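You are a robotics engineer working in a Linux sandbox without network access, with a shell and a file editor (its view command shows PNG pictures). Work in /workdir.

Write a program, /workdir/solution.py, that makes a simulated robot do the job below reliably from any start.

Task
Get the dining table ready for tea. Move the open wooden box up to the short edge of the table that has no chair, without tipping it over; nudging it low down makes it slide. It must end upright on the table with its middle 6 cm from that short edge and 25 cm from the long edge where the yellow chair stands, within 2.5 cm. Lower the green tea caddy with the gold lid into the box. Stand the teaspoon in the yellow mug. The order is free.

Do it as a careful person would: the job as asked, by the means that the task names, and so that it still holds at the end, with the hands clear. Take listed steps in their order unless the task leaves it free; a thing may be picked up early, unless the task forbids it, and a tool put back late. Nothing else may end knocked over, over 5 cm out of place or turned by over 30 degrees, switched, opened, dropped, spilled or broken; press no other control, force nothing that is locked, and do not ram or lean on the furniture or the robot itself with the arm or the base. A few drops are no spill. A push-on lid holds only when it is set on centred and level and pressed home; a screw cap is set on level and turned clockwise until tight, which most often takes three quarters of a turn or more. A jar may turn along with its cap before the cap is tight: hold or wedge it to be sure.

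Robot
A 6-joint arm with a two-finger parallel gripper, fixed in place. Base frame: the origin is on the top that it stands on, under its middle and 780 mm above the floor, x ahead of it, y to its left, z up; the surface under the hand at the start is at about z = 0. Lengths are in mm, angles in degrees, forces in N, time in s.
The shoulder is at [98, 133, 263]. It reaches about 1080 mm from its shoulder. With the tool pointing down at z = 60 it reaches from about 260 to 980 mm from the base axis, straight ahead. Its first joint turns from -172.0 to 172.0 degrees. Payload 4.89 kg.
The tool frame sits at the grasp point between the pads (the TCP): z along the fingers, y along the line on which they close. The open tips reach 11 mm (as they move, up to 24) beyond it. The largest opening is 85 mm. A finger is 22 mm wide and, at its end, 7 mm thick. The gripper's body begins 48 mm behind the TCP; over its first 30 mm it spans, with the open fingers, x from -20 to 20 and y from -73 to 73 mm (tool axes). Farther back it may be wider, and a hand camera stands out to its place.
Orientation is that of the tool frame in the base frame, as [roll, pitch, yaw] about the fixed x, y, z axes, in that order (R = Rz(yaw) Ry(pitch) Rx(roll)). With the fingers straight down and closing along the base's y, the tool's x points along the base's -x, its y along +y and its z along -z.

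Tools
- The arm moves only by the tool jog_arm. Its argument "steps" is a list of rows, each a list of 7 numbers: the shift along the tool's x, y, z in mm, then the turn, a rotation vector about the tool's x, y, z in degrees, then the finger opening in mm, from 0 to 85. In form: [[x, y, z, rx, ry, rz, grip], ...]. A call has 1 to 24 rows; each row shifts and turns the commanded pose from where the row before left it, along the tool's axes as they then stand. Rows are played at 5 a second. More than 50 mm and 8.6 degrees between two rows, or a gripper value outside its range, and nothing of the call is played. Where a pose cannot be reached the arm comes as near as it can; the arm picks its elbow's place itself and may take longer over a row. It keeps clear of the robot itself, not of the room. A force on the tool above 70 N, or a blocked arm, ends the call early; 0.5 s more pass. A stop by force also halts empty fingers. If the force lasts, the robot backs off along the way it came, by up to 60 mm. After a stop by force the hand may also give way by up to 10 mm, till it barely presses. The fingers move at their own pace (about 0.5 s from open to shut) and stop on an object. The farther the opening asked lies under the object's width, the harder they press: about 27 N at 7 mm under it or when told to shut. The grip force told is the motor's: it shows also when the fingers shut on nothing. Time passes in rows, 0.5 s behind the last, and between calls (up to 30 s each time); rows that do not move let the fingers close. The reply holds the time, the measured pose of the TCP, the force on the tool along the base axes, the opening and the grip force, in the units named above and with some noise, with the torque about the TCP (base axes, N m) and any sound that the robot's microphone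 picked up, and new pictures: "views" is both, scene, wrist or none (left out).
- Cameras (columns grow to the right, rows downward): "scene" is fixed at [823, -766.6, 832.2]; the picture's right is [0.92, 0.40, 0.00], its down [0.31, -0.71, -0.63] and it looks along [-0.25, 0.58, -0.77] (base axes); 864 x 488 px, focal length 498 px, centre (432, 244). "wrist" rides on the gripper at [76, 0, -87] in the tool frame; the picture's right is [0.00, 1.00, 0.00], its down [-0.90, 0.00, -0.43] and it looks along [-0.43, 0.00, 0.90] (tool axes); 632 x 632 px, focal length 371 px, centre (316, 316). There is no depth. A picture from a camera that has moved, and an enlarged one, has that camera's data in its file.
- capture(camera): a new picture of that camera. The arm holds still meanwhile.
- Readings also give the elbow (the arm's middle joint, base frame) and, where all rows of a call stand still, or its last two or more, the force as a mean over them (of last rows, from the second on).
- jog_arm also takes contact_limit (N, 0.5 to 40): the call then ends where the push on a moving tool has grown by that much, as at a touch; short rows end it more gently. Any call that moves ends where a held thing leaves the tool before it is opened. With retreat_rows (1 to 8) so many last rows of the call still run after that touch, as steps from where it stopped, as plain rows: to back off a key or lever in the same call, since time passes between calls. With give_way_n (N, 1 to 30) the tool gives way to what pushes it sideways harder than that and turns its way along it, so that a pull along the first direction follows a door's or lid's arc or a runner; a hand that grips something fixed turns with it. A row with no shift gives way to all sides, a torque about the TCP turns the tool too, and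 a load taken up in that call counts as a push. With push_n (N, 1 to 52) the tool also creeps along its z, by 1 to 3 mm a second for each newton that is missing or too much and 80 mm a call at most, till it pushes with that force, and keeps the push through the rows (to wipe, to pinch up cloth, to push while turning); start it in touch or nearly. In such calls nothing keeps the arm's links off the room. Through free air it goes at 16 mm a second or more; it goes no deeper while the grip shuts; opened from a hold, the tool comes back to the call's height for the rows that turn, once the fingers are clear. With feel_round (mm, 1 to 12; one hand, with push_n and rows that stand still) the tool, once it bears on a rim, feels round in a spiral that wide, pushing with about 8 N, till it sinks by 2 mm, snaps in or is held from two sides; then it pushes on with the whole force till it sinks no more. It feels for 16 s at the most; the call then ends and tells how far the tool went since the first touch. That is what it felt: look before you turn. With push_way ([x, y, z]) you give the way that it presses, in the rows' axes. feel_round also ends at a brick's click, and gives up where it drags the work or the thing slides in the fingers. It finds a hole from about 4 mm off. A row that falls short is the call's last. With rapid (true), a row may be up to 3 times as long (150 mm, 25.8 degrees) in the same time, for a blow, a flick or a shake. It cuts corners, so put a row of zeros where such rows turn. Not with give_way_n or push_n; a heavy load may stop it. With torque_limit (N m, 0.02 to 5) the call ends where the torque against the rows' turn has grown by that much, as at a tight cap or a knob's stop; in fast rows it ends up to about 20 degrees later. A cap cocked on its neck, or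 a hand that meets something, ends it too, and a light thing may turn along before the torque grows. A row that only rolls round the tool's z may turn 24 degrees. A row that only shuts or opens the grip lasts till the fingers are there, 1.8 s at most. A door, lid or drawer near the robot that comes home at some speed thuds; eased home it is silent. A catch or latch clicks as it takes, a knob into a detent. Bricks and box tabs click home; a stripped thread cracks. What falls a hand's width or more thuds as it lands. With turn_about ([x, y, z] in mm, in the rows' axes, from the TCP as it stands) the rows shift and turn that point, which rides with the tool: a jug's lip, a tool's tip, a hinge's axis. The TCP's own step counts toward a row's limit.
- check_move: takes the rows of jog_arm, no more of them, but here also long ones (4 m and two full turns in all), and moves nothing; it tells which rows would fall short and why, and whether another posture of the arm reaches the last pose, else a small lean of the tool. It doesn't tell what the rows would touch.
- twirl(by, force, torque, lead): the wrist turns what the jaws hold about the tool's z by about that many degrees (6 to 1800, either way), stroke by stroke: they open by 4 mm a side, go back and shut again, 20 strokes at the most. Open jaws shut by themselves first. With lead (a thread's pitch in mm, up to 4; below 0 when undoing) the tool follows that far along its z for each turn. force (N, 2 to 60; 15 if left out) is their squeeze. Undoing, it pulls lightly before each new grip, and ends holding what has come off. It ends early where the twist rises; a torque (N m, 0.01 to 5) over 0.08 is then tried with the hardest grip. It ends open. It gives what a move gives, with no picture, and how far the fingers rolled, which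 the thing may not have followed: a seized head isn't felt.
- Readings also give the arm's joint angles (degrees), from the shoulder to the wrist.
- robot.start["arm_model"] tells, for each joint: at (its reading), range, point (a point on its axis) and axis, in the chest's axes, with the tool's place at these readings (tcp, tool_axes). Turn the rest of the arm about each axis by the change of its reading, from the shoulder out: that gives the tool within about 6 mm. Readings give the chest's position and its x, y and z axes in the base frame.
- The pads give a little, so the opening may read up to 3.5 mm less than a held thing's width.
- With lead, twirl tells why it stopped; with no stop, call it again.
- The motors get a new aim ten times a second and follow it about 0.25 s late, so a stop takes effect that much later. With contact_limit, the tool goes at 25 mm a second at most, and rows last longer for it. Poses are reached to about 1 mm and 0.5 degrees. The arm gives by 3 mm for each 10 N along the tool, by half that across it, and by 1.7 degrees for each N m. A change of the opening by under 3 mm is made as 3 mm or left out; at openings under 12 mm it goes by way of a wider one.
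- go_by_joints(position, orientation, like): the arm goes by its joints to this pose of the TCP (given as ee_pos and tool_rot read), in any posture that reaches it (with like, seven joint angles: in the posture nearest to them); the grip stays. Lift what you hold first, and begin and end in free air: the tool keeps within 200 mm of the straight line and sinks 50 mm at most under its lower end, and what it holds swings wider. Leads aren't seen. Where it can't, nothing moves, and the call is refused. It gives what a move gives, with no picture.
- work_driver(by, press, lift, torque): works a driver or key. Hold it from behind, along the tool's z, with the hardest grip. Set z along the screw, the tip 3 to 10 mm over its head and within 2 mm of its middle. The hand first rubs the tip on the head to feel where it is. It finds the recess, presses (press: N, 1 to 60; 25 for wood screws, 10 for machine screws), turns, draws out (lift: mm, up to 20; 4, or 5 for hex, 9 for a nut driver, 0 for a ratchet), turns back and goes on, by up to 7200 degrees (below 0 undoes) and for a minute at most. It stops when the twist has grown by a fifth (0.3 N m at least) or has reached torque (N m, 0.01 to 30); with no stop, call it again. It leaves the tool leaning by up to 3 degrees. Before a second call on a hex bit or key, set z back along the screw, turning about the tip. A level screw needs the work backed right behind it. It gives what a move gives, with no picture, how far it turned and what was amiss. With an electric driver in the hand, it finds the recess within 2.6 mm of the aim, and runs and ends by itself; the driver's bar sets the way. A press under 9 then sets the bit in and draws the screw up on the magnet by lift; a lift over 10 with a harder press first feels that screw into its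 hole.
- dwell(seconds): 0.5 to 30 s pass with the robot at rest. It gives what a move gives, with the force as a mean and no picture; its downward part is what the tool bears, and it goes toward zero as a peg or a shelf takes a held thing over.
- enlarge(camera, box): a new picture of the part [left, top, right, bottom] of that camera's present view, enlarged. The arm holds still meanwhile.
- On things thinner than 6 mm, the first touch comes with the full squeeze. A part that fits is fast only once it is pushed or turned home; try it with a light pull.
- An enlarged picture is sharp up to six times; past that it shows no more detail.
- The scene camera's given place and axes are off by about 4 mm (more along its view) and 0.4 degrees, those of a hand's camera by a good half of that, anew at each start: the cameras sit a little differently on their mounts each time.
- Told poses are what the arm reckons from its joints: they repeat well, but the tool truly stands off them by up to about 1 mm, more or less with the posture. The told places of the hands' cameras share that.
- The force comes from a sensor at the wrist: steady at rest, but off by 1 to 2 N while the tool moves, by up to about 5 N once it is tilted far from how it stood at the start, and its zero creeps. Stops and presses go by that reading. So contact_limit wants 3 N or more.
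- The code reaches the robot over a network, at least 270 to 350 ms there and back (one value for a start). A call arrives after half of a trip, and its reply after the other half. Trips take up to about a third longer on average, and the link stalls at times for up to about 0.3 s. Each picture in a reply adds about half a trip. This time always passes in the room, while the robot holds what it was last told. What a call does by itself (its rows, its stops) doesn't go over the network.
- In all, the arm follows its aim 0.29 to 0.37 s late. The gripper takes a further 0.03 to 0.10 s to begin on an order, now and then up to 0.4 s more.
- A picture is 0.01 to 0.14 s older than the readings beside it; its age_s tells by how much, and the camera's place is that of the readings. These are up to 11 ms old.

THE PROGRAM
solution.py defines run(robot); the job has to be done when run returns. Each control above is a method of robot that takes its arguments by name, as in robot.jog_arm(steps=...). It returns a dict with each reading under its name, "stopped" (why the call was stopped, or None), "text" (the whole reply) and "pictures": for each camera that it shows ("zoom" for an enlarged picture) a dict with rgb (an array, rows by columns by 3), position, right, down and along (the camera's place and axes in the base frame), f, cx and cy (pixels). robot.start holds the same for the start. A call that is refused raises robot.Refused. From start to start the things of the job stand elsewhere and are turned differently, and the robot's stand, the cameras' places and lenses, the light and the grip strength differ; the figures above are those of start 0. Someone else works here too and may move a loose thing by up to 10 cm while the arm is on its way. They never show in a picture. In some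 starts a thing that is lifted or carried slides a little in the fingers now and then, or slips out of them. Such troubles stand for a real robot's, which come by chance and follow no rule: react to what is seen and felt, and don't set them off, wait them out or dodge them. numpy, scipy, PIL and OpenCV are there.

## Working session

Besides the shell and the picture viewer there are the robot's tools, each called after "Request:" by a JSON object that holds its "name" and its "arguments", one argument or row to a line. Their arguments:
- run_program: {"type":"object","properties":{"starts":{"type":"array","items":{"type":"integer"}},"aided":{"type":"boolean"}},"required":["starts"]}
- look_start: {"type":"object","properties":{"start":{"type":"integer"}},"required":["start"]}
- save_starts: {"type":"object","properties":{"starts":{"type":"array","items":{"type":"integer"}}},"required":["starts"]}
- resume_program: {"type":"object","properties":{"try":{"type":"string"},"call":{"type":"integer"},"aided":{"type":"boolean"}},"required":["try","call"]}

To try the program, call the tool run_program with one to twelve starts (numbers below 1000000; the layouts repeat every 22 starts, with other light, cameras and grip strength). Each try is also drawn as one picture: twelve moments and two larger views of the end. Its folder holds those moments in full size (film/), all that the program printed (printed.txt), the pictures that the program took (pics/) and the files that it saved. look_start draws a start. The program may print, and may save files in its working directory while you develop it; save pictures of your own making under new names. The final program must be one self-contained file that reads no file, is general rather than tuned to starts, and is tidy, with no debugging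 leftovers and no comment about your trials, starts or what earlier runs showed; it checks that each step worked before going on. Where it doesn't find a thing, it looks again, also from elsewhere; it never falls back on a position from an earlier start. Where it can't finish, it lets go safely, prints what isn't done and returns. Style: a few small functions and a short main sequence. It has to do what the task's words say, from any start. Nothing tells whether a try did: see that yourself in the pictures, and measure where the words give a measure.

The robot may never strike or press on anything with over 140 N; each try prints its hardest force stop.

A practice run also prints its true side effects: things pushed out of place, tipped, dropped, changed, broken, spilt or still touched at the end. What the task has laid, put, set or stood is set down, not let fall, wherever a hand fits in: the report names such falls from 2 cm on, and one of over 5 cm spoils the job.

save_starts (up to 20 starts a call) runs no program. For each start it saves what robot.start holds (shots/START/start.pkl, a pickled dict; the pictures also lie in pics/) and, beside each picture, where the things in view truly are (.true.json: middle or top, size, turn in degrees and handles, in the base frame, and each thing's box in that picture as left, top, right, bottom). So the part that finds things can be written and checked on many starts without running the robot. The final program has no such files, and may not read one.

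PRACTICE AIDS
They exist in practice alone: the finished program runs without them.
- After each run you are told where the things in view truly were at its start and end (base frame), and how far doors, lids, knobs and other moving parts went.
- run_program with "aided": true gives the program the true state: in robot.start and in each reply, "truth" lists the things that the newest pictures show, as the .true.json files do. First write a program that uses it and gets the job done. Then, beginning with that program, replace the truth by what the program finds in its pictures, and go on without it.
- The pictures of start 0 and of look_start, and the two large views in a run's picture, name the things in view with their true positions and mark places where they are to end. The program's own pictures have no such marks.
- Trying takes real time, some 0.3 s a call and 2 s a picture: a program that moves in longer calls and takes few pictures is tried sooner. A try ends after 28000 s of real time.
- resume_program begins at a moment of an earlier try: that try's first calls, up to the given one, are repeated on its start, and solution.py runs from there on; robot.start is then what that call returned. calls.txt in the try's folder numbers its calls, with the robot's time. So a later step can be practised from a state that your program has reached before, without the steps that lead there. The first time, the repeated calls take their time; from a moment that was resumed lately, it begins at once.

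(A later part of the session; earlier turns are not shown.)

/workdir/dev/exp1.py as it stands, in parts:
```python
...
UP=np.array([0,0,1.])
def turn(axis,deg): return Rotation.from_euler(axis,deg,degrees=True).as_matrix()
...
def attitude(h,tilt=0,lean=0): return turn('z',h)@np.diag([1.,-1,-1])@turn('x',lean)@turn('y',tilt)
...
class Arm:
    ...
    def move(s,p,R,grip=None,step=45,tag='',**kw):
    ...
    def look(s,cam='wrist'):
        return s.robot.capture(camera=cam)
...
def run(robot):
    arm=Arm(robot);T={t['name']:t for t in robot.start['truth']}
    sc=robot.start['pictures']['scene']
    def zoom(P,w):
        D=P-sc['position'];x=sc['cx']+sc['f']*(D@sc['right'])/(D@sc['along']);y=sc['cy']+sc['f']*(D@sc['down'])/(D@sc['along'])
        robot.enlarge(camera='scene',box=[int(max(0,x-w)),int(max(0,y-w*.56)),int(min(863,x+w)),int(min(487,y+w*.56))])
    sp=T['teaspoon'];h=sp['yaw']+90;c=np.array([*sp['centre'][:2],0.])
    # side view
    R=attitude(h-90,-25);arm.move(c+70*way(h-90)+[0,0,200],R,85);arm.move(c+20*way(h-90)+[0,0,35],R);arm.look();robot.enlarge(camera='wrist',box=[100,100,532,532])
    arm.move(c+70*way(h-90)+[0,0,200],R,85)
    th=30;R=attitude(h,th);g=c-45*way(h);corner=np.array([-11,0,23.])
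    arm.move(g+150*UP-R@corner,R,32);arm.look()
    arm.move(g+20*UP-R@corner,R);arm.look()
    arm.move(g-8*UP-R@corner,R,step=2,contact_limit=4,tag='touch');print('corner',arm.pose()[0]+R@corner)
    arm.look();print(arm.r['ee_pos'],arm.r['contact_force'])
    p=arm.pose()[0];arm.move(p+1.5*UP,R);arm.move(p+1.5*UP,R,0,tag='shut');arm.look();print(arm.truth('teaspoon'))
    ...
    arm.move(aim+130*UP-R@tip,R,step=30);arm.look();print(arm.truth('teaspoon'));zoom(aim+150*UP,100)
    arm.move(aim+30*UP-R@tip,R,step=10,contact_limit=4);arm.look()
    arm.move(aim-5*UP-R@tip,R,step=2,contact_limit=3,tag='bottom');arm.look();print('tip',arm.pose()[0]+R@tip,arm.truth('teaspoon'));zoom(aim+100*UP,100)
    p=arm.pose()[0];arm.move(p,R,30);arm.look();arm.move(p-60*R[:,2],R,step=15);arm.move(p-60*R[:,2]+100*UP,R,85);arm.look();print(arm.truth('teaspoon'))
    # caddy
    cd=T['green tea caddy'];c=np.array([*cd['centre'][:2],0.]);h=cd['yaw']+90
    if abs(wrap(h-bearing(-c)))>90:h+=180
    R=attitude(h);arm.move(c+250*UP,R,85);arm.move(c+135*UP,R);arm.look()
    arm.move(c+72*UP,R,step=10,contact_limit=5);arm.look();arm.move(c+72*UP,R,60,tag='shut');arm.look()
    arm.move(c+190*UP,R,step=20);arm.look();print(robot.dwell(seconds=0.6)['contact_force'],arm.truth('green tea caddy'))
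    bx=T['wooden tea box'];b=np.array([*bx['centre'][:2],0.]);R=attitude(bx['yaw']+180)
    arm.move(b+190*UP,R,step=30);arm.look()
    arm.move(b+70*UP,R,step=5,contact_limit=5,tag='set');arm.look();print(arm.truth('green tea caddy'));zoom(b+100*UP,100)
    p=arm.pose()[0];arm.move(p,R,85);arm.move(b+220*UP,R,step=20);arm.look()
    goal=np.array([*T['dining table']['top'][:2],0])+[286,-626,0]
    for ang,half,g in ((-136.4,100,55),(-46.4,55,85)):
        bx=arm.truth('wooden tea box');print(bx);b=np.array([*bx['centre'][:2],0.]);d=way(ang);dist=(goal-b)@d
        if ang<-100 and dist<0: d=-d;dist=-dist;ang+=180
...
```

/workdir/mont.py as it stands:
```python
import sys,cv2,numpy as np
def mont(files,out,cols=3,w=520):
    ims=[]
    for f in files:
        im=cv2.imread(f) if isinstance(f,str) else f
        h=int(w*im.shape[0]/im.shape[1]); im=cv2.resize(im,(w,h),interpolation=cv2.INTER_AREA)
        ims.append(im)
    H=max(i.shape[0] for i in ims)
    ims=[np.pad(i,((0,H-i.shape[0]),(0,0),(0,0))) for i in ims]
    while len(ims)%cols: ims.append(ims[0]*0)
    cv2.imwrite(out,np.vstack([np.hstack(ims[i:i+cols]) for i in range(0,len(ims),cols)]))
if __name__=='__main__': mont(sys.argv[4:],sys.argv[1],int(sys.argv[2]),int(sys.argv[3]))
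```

```bash
cd /workdir; head -32 runs/005_start11/printed.txt | cut -c1-260; ls runs/005_start11/pics/*.png | xargs -n1 basename | tr '\n' ' '; python3 mont.py pics/a.png 4 450 $(ls runs/005_start11/pics/*.png | grep -v 000_ | grep -v scene | head -8)
```

```text
 3.3 [ 751.9 -440.9  200. ] [751.5, -441.2, 199.9] F [0.0, 0.6, -0.1] g 85.2 0.0 None [] -103 -103.2 727 54.3
 5.3 [ 782. -401.   35.] [782.5, -401.1, 35.5] F [0.2, 0.4, -0.5] g 85.2 0.1 None [] -99 -100.0 707 60.1
 8.2 [ 751.9 -440.9  200. ] [751.8, -441.1, 200.3] F [0.5, 0.6, -0.4] g 85.2 0.0 None [] -103 -103.1 727 54.2
 12.0 [ 756.5 -356.7  175.4] [756.7, -359.2, 176.6] F [0.6, 1.7, 0.3] g 32.4 0.1 None [] -180 -175.4 568 91.0
 13.7 [ 756.5 -356.7   45.4] [757.7, -357.5, 144.1] F [0.6, 1.6, 0.8] g 32.4 0.0 None [] -180 -175.4 566 91.7
touch 28.5 [ 756.5 -356.7   17.4] [759.5, -351.4, 38.5] F [1.1, 2.3, 1.2] g 32.4 0.1 stopped in row 11: the force on the tool changed by as much as was asked; the commanded pose now lies on the row's line, as far along as the tool got [] -180 -175.3 570 91.7
corner [ 761.07628332 -352.58781468   13.08141571]
[759.5, -351.4, 38.5] [1.1, 2.3, 1.2]
 30.2 [ 759.5 -351.4   40. ] [759.4, -351.4, 38.5] F [0.8, 2.6, 1.0] g 32.4 0.0 None [] -180 -175.3 567 91.8
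shut 32.1 [ 759.5 -351.4   40. ] [759.9, -350.5, 38.5] F [0.9, 2.0, 1.0] g 0.0 29.9 None [] -180 -175.2 567 91.8
{'name': 'teaspoon', 'centre': [794.0, -385.0, 6.0], 'size': [27.0, 134.0, 12.0], 'yaw': -127.0, 'tilt': 0, 'foot_top_z': [0.0, 12.0]}
 34.5 [ 759.5 -351.4   78.5] [761.2, -349.7, 46.5] F [1.0, 1.6, 0.5] g 0.0 29.9 None [] -180 -175.1 564 91.8
{'name': 'teaspoon', 'centre': [794.0, -385.0, 6.0], 'size': [27.0, 134.0, 12.0], 'yaw': -127.0, 'tilt': 0, 'foot_top_z': [0.0, 12.0]}
 37.5 [ 759.5 -351.4  258.5] [761.8, -347.8, 117.6] F [0.3, 1.9, 0.4] g 0.0 29.5 None [] -180 -175.5 585 92.4
{'name': 'teaspoon', 'centre': [794.0, -385.0, 6.0], 'size': [27.0, 134.0, 12.0], 'yaw': -127.0, 'tilt': 0, 'foot_top_z': [0.0, 12.0]}
 43.7 [872.3 -48.4 245.8] [873.0, -48.5, 245.3] F [0.5, 2.1, -0.3] g 0.0 29.7 None [] -9 -9.0 577 90.2
{'name': 'teaspoon', 'centre': [794.0, -385.0, 6.0], 'size': [27.0, 134.0, 12.0], 'yaw': -127.0, 'tilt': 0, 'foot_top_z': [0.0, 12.0]}
 50.4 [872.3 -48.4 145.8] [873.0, -48.8, 145.8] F [0.2, 2.8, 0.0] g 0.0 29.7 None [] -9 -9.1 567 92.0
bottom 55.7 [872.3 -48.4 110.8] [872.4, -48.6, 109.7] F [0.6, 2.3, 0.2] g 0.0 30.0 None [] -9 -9.6 568 92.0
tip [857.32751487 -47.7639941   -6.09393201] {'name': 'teaspoon', 'centre': [794.0, -385.0, 6.0], 'size': [27.0, 134.0, 12.0], 'yaw': -127.0, 'tilt': 0, 'foot_top_z': [0.0, 12.0]}
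 58.5 [872.4 -48.6 109.7] [872.4, -48.6, 109.7] F [0.4, 2.1, 0.1] g 30.0 0.1 None [] -9 -9.6 568 92.0
 61.0 [833.9 -46.5 155.7] [833.5, -46.3, 155.4] F [0.7, 2.6, 0.6] g 30.0 0.0 None [] -10 -9.5 528 99.8
 62.8 [833.9 -46.5 255.7] [833.8, -47.3, 256.4] F [0.7, 2.6, -0.5] g 85.2 0.0 None [] -10 -10.0 540 97.3
{'name': 'teaspoon', 'centre': [794.0, -385.0, 6.0], 'size': [27.0, 134.0, 12.0], 'yaw': -127.0, 'tilt': 0, 'foot_top_z': [0.0, 12.0]}
 67.2 [ 456. -292.  250.] [456.4, -291.2, 250.6] F [0.7, -0.3, 0.3] g 85.2 0.2 None [] -78 -78.1 438 115.4
 68.9 [ 456. -292.  135.] [455.0, -291.8, 134.8] F [0.2, -0.3, -0.1] g 85.2 0.0 None [] -78 -78.3 390 123.3
 73.1 [ 456. -292.   72.] [456.3, -292.5, 72.3] F [-0.4, -0.5, 0.5] g 85.2 0.1 None [] -78 -78.1 377 125.0
shut 75.0 [ 456. -292.   72.] [456.3, -292.6, 72.7] F [0.7, 0.0, 4.0] g 75.7 35.5 None [] -78 -78.1 377 125.0
 77.9 [ 456. -292.  190.] [454.4, -292.5, 188.8] F [0.6, 0.1, -1.6] g 75.7 36.4 None [] -78 -78.6 410 120.2
[0.5, -0.2, -1.8] {'name': 'green tea caddy', 'centre': [455.0, -292.0, 163.0], 'size': [72.0, 72.0, 95.0], 'yaw': 116.0, 'tilt': 1, 'foot_top_z': [115.0, 211.0]}
 83.5 [ 649. -273.  190.] [649.8, -273.5, 189.6] F [0.4, 0.0, -1.7] g 75.1 36.2 None [] 8 8.4 561 93.2
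set 89.7 [ 649. -273.   70.] [649.8, -274.0, 79.2] F [0.5, -0.1, 1.3] g 75.1 36.1 stopped in row 24: the force on the tool changed by as much as was asked; the commanded pose now lies on the row's line, as far along as the tool got [] 8 8.4 537 97.4
000_scene.png 000_wrist.png 004_wrist.png 005_zoom.png 009_wrist.png 011_wrist.png 017_wrist.png 021_wrist.png 022_scene.png 024_wrist.png 025_scene.png 026_zoom.png 028_wrist.png 029_scene.png 032_wrist.png 033_scene.png 034_zoom.png 037_wrist.png 040_wrist.png 041_scene.png 042_zoom.png 044_wrist.png 048_wrist.png 049_scene.png 053_wrist.png 055_wrist.png 058_wrist.png 060_wrist.png 062_scene.png 064_wrist.png 067_wrist.png 068_scene.png 069_zoom.png 072_wrist.png 074_scene.png 076_wrist.png 079_wrist.png 083_wrist.png 084_zoom.png 088_scene.png 090_wrist.png 093_wrist.png 097_wrist.png 098_zoom.png 101_scene.png 
```

View /workdir/pics/a.png

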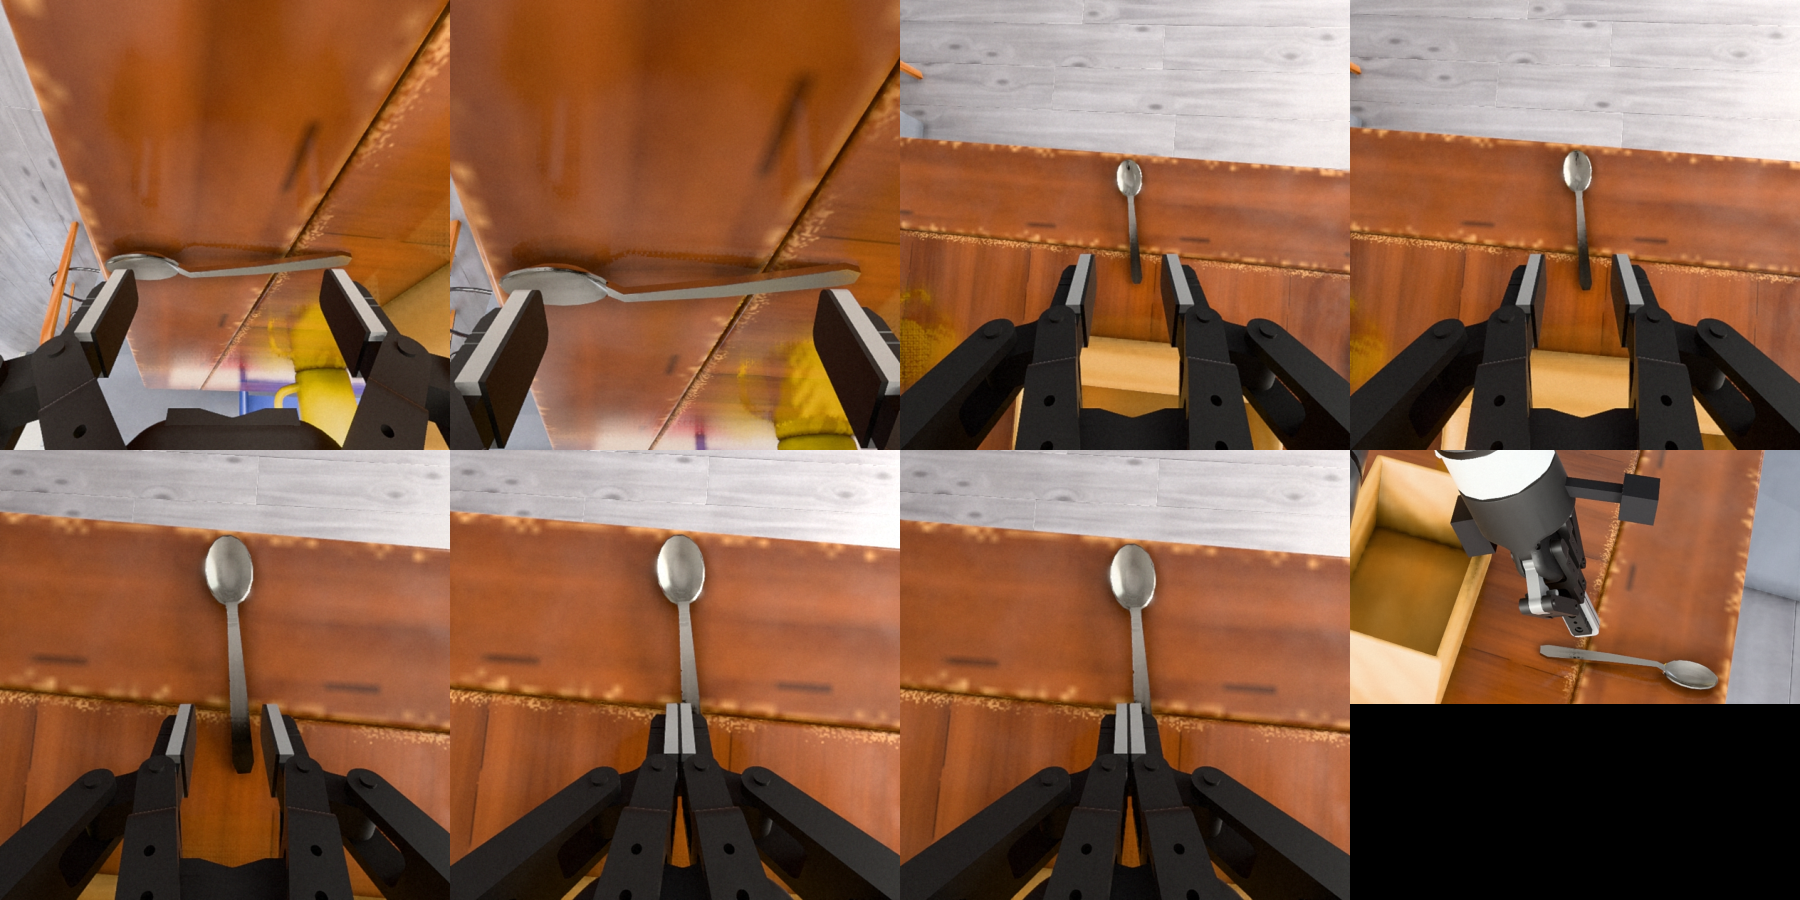

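```bash
cd /workdir; P=runs/005_start11/pics; python3 mont.py pics/a.png 4 450 $P/053_wrist.png $P/055_wrist.png $P/058_wrist.png $P/064_wrist.png $P/072_wrist.png $P/076_wrist.png $P/083_wrist.png $P/097_wrist.png  $P/069_zoom.png $P/084_zoom.png $P/098_zoom.png $P/042_zoom.png; python3 -c "
import cv2;i=cv2.imread('pics/a.png');cv2.imwrite('pics/a.png',i[:1160])"
```

```text
(no output)
```

View /workdir/pics/a.png

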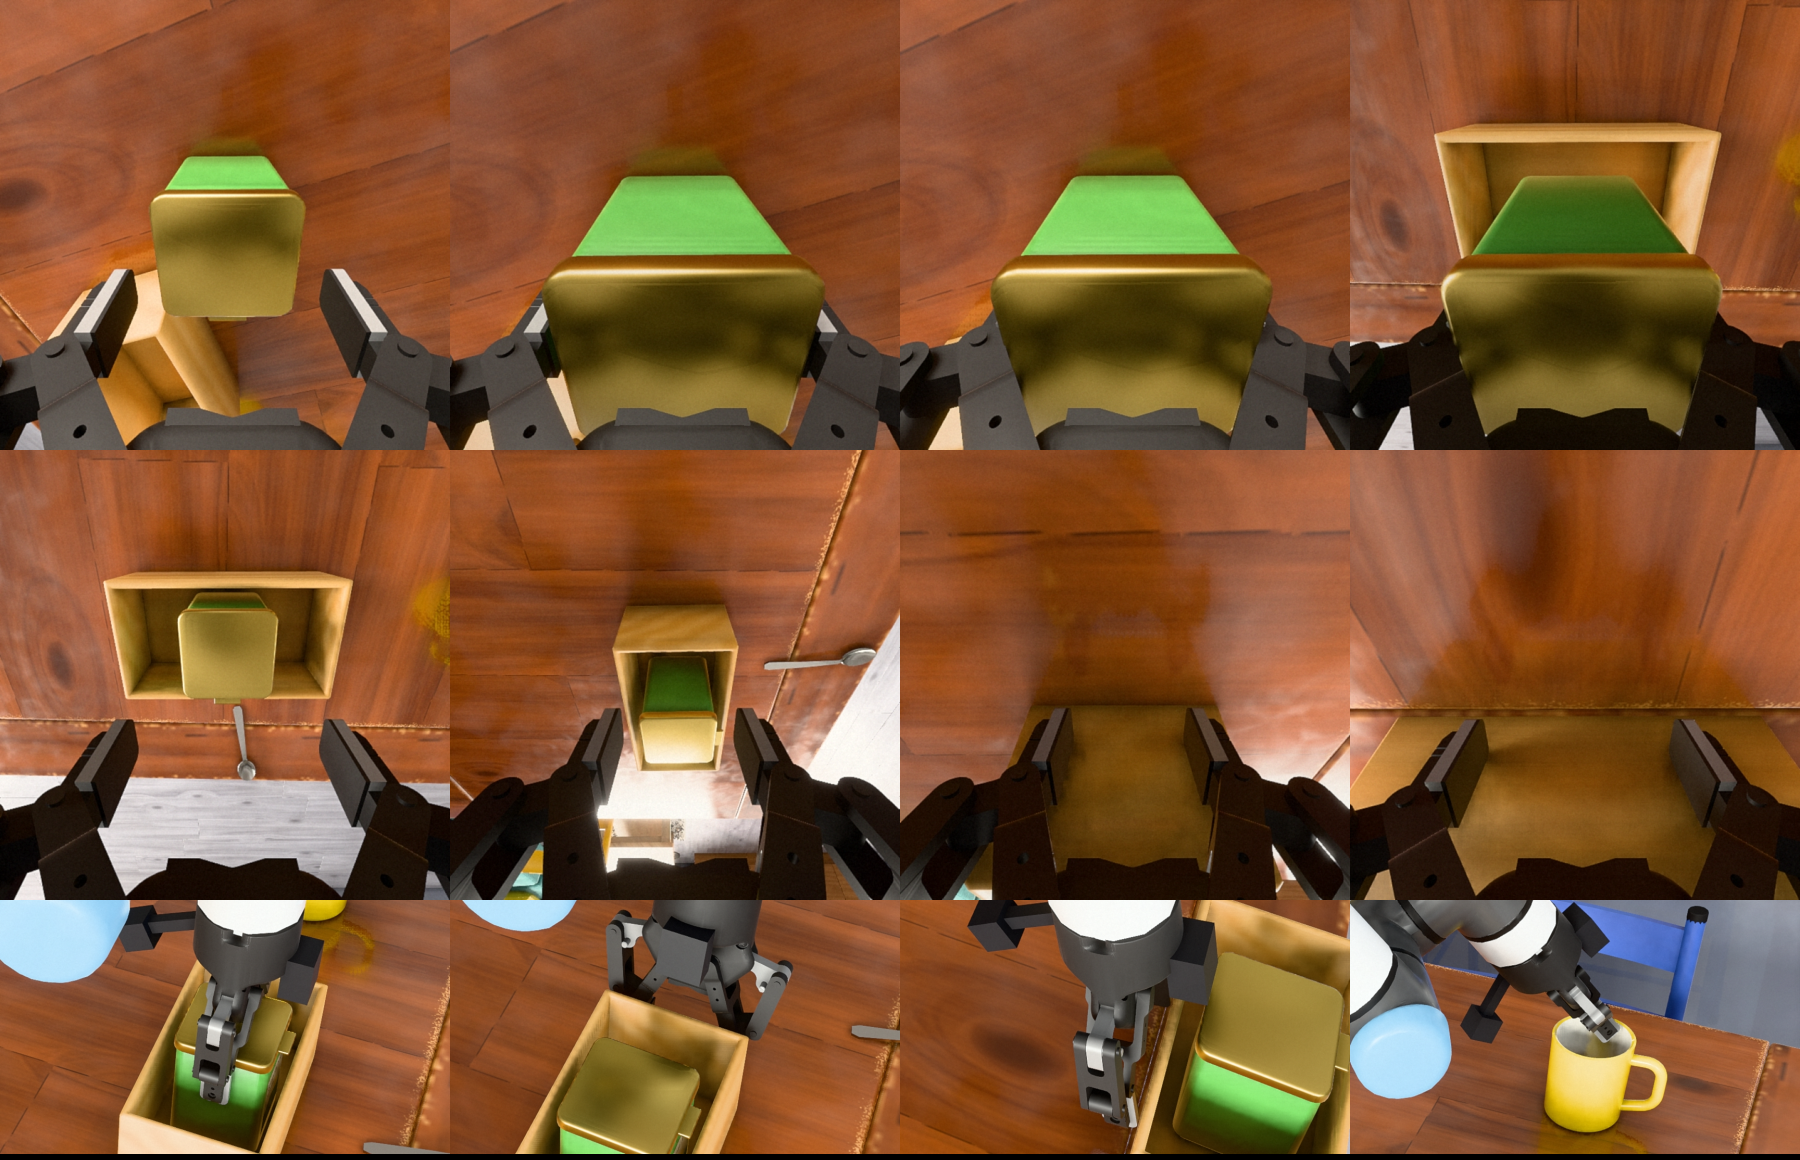

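```bash
cd /workdir; cat > dev/ov.py <<'E'
import sys,json,cv2,numpy as np,itertools
sys.path.insert(0,'dev');sys.path.insert(0,'.')
from exp1 import *
from mont import mont
def load(f):
    d={k:np.array(v) for k,v in json.load(open(f+'.json')).items()};d['im']=cv2.imread(f+'.png');return d
def proj(d,P):
    D=P-d['position'];Z=D@d['along'];return np.stack([d['cx']+d['f']*(D@d['right'])/Z,d['cy']+d['f']*(D@d['down'])/Z],-1)
def cub(d,p,R,lo,hi,Q=np.eye(3),c=np.zeros(3),col=(0,255,0)):
    V=np.array(list(itertools.product(*zip(lo,hi))))@Q.T+c;uv=proj(d,p+V@R.T).astype(int)
    for i in range(8):
        for b in (1,2,4):
            if not i&b: cv2.line(d['im'],tuple(uv[i]),tuple(uv[i|b]),col,1)
out=[]
for f,p,R in [('runs/005_start11/pics/098_zoom',[603.7,-504.7,32.4],attitude(133.6,-14)),('runs/005_start11/pics/026_zoom',[761.2,-349.7,46.5],attitude(-41,30)),('runs/003_start0/pics/015_zoom',[650,-250,150],attitude(203)),('runs/003_start0/pics/017_zoom',[650,-250,150],attitude(113))]:
    d=load(f);p=np.array(p)
    cub(d,p,R,(-55,-16,-120),(-37,16,-80))
    cub(d,p,R,(-12,-12,-24),(12,12,0),turn('y',-25.5),np.array([76,0,-87]),(0,255,255))
    cub(d,p,R,(-11,42,-26),(11,50,11),col=(255,0,255));cub(d,p,R,(-11,-50,-26),(11,-42,11),col=(255,0,255))
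    cub(d,p,R,(-20,-73,-78),(20,73,-48),col=(255,255,0))
    out.append(d['im'])
mont(out,'pics/a.png',2,864)
E
python3 dev/ov.py
```

```text
(no output)
```

View /workdir/pics/a.png

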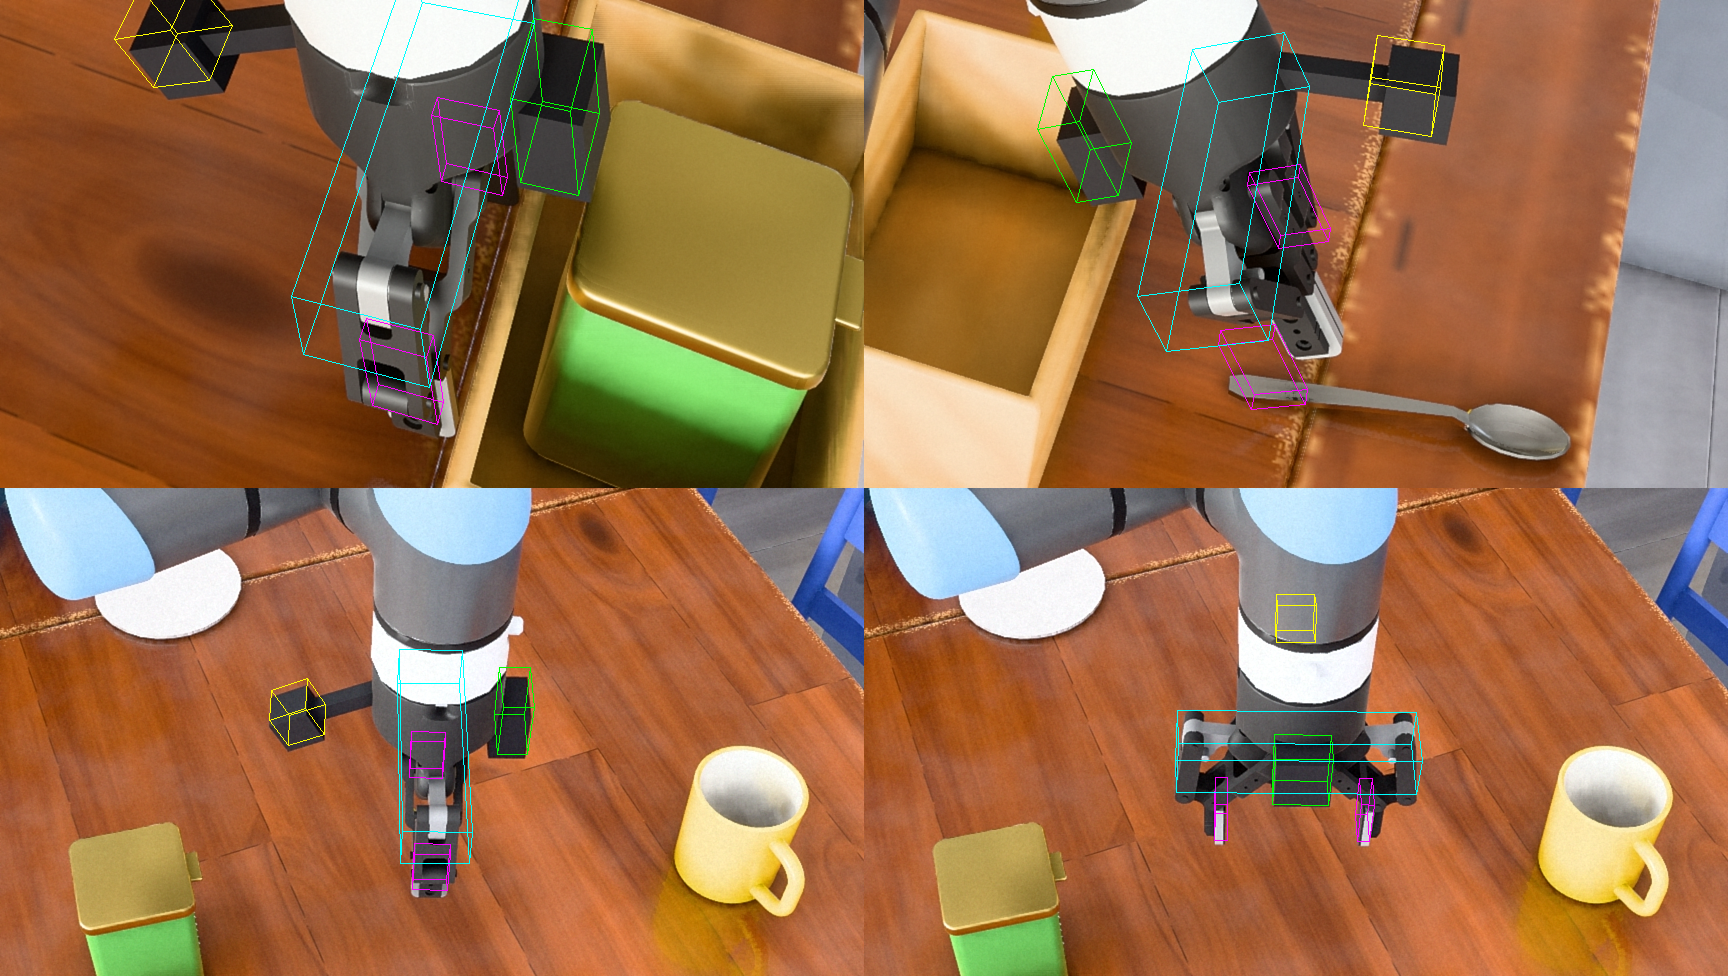

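```bash
cd /workdir; python3 - <<'E'
s=open('dev/exp1.py').read()
a=s.index("    # side view");b=s.index("    th=30")
s=s[:a]+s[b:]
s=s.replace("    arm.move(c+72*UP,R,step=10,contact_limit=5);arm.look();arm.move(c+72*UP,R,60,tag='shut');arm.look()\n","""    for z in (80,72,68,64,60):
        arm.move(c+z*UP,R,85,step=10,contact_limit=5);arm.move(c+z*UP,R,60,tag='shut');zoom(c+90*UP,45);arm.move(c+z*UP,R,85)
    return
""")
open('dev/exp1.py','w').write(s)
E
cp dev/exp1.py solution.py
```

```text
(no output)
```

Request:
{"name": "run_program", "arguments": {
  "starts": [7],
  "aided": true
}}

```text
start 7: the program ran to its end; ended at 76 s after 56 calls; force stops 0; side effects: green tea caddy lid is still touched; picture: runs/006_start7/film.png
truly, at the start (base frame, mm): wooden tea box middle [644.0, -526.0, 43.0], turned -45.0 degrees; dining table top [329.0, 39.0, 0.0], turned -46.0 degrees; green tea caddy middle [343.0, -549.0, 48.0], turned -86.0 degrees; teaspoon middle [733.0, -288.0, 6.0], turned -17.0 degrees; yellow mug middle [848.0, -98.0, 46.0], turned -45.0 degrees; green tea caddy lid middle [343.0, -550.0, 100.0], turned to -0.0 degrees (shut 0.0, open 110.0)
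truly, at the end (base frame, mm): wooden tea box middle [643.0, -527.0, 43.0], turned -45.0 degrees; dining table top [329.0, 39.0, 0.0], turned -46.0 degrees; green tea caddy middle [343.0, -550.0, 47.0], turned -86.0 degrees; teaspoon middle [850.0, -86.0, 64.0], turned 84.0 degrees; yellow mug middle [848.0, -98.0, 46.0], turned -45.0 degrees; green tea caddy lid middle [342.0, -550.0, 100.0], turned to -0.0 degrees (shut 0.0, open 110.0)
truly, parts that move: green tea caddy lid turns from 0 (shut) to 110 (open) degrees: -0 at the start, -0 to -0 on the way, -0 at the end
27.0, 134.0, 12.0], 'yaw': 84.0, 'tilt': 70, 'foot_top_z': [3.0, 133.0]}
 39.6 [837.6 -84.8 119.9] [837.5, -84.9, 119.9] F [-0.4, 0.1, 0.1] g 30.5 0.1 None [] -10 -9.9 535 98.3
 42.1 [799.2 -80.9 165.9] [798.0, -80.7, 165.7] F [-0.4, 0.0, -0.4] g 30.5 0.1 None [] -11 -10.7 496 105.7
 43.8 [799.2 -80.9 265.9] [799.2, -81.2, 265.9] F [-0.8, 0.3, -0.1] g 85.2 0.0 None [] -11 -10.7 511 102.8
{'name': 'teaspoon', 'centre': [850.0, -86.0, 64.0], 'size': [27.0, 134.0, 12.0], 'yaw': 84.0, 'tilt': 61, 'foot_top_z': [2.0, 125.0]}
 49.1 [ 343. -549.  250.] [343.0, -548.3, 249.7] F [0.5, -0.2, -0.6] g 85.2 0.0 None [] -79 -79.1 553 95.1
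 50.9 [ 343. -549.  135.] [343.6, -548.8, 134.4] F [-0.4, 0.3, -0.3] g 85.2 0.0 None [] -79 -79.1 516 101.9
 54.7 [ 343. -549.   80.] [343.0, -548.8, 80.4] F [-0.6, 0.7, 0.9] g 85.2 0.0 None [] -79 -79.1 506 103.6
shut 56.0 [ 343. -549.   80.] [343.2, -548.9, 81.0] F [-0.2, 0.8, 3.0] g 75.2 33.5 None [] -79 -79.6 506 103.7
 57.9 [ 343. -549.   80.] [342.8, -549.7, 78.7] F [0.6, -0.1, 0.7] g 85.2 0.1 None [] -79 -79.3 506 103.2
 59.3 [ 343. -549.   72.] [343.4, -548.7, 72.4] F [0.7, 0.1, 0.6] g 85.2 0.1 None [] -79 -79.2 506 103.8
shut 60.6 [ 343. -549.   72.] [343.1, -548.8, 72.9] F [1.4, 0.0, 3.8] g 75.2 33.4 None [] -79 -79.2 506 103.8
 62.5 [ 343. -549.   72.] [342.7, -549.4, 70.5] F [-0.3, 0.0, 0.5] g 84.8 0.1 None [] -79 -79.1 506 103.4
 63.8 [ 343. -549.   68.] [342.9, -548.4, 68.6] F [-0.3, -0.1, -0.3] g 84.8 0.0 None [] -79 -79.7 505 103.9
shut 65.2 [ 343. -549.   68.] [343.3, -549.4, 69.6] F [-0.7, 2.2, 5.3] g 78.5 31.5 None [] -79 -79.2 505 103.8
 67.0 [ 343. -549.   68.] [342.3, -548.9, 66.0] F [0.6, 0.4, 0.6] g 85.2 0.1 None [] -79 -79.2 505 103.4
 68.3 [ 343. -549.   64.] [343.2, -549.2, 64.3] F [0.1, -0.2, 0.2] g 85.2 0.0 None [] -79 -79.2 505 103.9
shut 69.7 [ 343. -549.   64.] [343.2, -549.2, 66.6] F [-1.0, 1.7, 5.2] g 82.0 31.1 None [] -79 -79.2 505 104.0
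 71.6 [ 343. -549.   64.] [343.6, -549.1, 63.7] F [-1.7, -0.2, 6.0] g 86.0 1.3 None [] -79 -79.1 505 103.7
 72.8 [ 343. -549.   60.] [343.5, -549.1, 63.9] F [-0.7, 0.3, 2.1] g 85.5 0.5 stopped in row 2: the force on the tool changed by as much as was asked; the commanded pose now lies on the row's line, as far along as the tool got [] -79 -79.2 504 103.8
shut 74.2 [ 343. -549.   60.] [343.4, -549.4, 65.3] F [1.8, 3.1, 14.2] g 83.5 30.4 None [] -79 -79.2 504 103.9
 76.0 [ 343. -549.   60.] [342.9, -549.8, 62.3] F [0.2, 2.1, 18.9] g 87.5 4.7 None [] -79 -79.3 504 103.8
```

```bash
cd /workdir; R=$(ls -d runs/* | tail -1); head -26 $R/printed.txt | cut -c1-230; ls $R/pics/*.png | xargs -n1 basename | tr '\n' ' '; python3 mont.py pics/a.png 5 360 $(ls $R/pics/*wrist.png | grep -v 000_ | sed -n '3,12p');  python3 mont.py pics/b.png 4 450 $(ls $R/pics/*zoom.png)
```

```text
 4.0 [ 719.3 -332.9  175.4] [718.8, -333.1, 175.0] F [0.4, -1.0, 0.3] g 32.0 0.1 None [] 58 57.8 677 68.4
 6.3 [ 719.3 -332.9   45.4] [718.9, -332.6, 45.7] F [0.6, -0.8, -0.2] g 32.0 0.1 None [] 58 57.5 661 72.2
touch 10.4 [ 719.3 -332.9   17.4] [719.6, -333.4, 25.3] F [0.0, 0.0, 0.0] g 32.0 0.1 stopped in row 14: the force on the tool changed by as much as was asked; the commanded pose now lies on the row's line, as far along as the tool
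corner [ 7.20177060e+02 -3.31512522e+02 -1.18584287e-01]
[719.6, -333.4, 25.3] [0.0, 0.0, 0.0]
 12.2 [ 719.6 -333.4   26.8] [719.1, -333.5, 26.5] F [0.6, 0.2, -0.3] g 32.0 0.0 None [] 58 57.5 661 72.0
shut 13.6 [ 719.6 -333.4   26.8] [719.2, -333.5, 26.5] F [0.4, -0.4, -0.6] g 10.8 33.6 None [] 58 57.5 661 72.1
{'name': 'teaspoon', 'centre': [733.0, -288.0, 6.0], 'size': [27.0, 134.0, 12.0], 'yaw': -17.0, 'tilt': 0, 'foot_top_z': [0.0, 12.0]}
 16.5 [ 719.6 -333.4   65.3] [719.8, -332.9, 66.0] F [0.5, -0.2, -0.9] g 10.8 33.6 None [] 58 57.6 662 71.7
{'name': 'teaspoon', 'centre': [734.0, -287.0, 46.0], 'size': [27.0, 134.0, 12.0], 'yaw': -17.0, 'tilt': 0, 'foot_top_z': [39.0, 52.0]}
 20.4 [ 719.6 -333.4  245.3] [719.7, -332.9, 245.6] F [0.2, -1.2, -0.8] g 10.8 34.1 None [] 58 57.6 696 63.1
{'name': 'teaspoon', 'centre': [734.0, -287.0, 225.0], 'size': [27.0, 134.0, 12.0], 'yaw': -17.0, 'tilt': 0, 'foot_top_z': [219.0, 231.0]}
 25.6 [837.3 -84.5 245.8] [837.3, -84.3, 244.2] F [-0.9, -0.8, -0.5] g 10.8 33.3 None [] -10 -10.1 545 96.5
{'name': 'teaspoon', 'centre': [841.0, -85.0, 192.0], 'size': [27.0, 134.0, 12.0], 'yaw': 84.0, 'tilt': 70, 'foot_top_z': [127.0, 257.0]}
 32.1 [837.3 -84.5 145.8] [837.6, -84.6, 145.9] F [-0.7, 0.0, 0.2] g 10.8 33.7 None [] -10 -10.0 534 98.3
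bottom 36.7 [837.3 -84.5 110.8] [837.6, -84.8, 119.9] F [0.2, 0.0, -0.2] g 10.8 33.2 stopped in row 16: the force on the tool changed by as much as was asked; the commanded pose now lies on the row's line, as far along as the tool
tip [822.58068004 -83.28383971   4.10606799] {'name': 'teaspoon', 'centre': [840.0, -86.0, 68.0], 'size': [27.0, 134.0, 12.0], 'yaw': 84.0, 'tilt': 70, 'foot_top_z': [3.0, 133.0]}
 39.6 [837.6 -84.8 119.9] [837.5, -84.9, 119.9] F [-0.4, 0.1, 0.1] g 30.5 0.1 None [] -10 -9.9 535 98.3
 42.1 [799.2 -80.9 165.9] [798.0, -80.7, 165.7] F [-0.4, 0.0, -0.4] g 30.5 0.1 None [] -11 -10.7 496 105.7
 43.8 [799.2 -80.9 265.9] [799.2, -81.2, 265.9] F [-0.8, 0.3, -0.1] g 85.2 0.0 None [] -11 -10.7 511 102.8
{'name': 'teaspoon', 'centre': [850.0, -86.0, 64.0], 'size': [27.0, 134.0, 12.0], 'yaw': 84.0, 'tilt': 61, 'foot_top_z': [2.0, 125.0]}
 49.1 [ 343. -549.  250.] [343.0, -548.3, 249.7] F [0.5, -0.2, -0.6] g 85.2 0.0 None [] -79 -79.1 553 95.1
 50.9 [ 343. -549.  135.] [343.6, -548.8, 134.4] F [-0.4, 0.3, -0.3] g 85.2 0.0 None [] -79 -79.1 516 101.9
 54.7 [ 343. -549.   80.] [343.0, -548.8, 80.4] F [-0.6, 0.7, 0.9] g 85.2 0.0 None [] -79 -79.1 506 103.6
shut 56.0 [ 343. -549.   80.] [343.2, -548.9, 81.0] F [-0.2, 0.8, 3.0] g 75.2 33.5 None [] -79 -79.6 506 103.7
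 57.9 [ 343. -549.   80.] [342.8, -549.7, 78.7] F [0.6, -0.1, 0.7] g 85.2 0.1 None [] -79 -79.3 506 103.2
000_scene.png 000_wrist.png 002_wrist.png 005_wrist.png 007_wrist.png 011_wrist.png 012_scene.png 014_wrist.png 015_scene.png 016_zoom.png 018_wrist.png 019_scene.png 021_wrist.png 022_scene.png 023_zoom.png 026_wrist.png 028_wrist.png 029_scene.png 030_zoom.png 032_wrist.png 036_wrist.png 037_scene.png 041_wrist.png 045_zoom.png 049_zoom.png 054_zoom.png 059_zoom.png 064_zoom.png 
```

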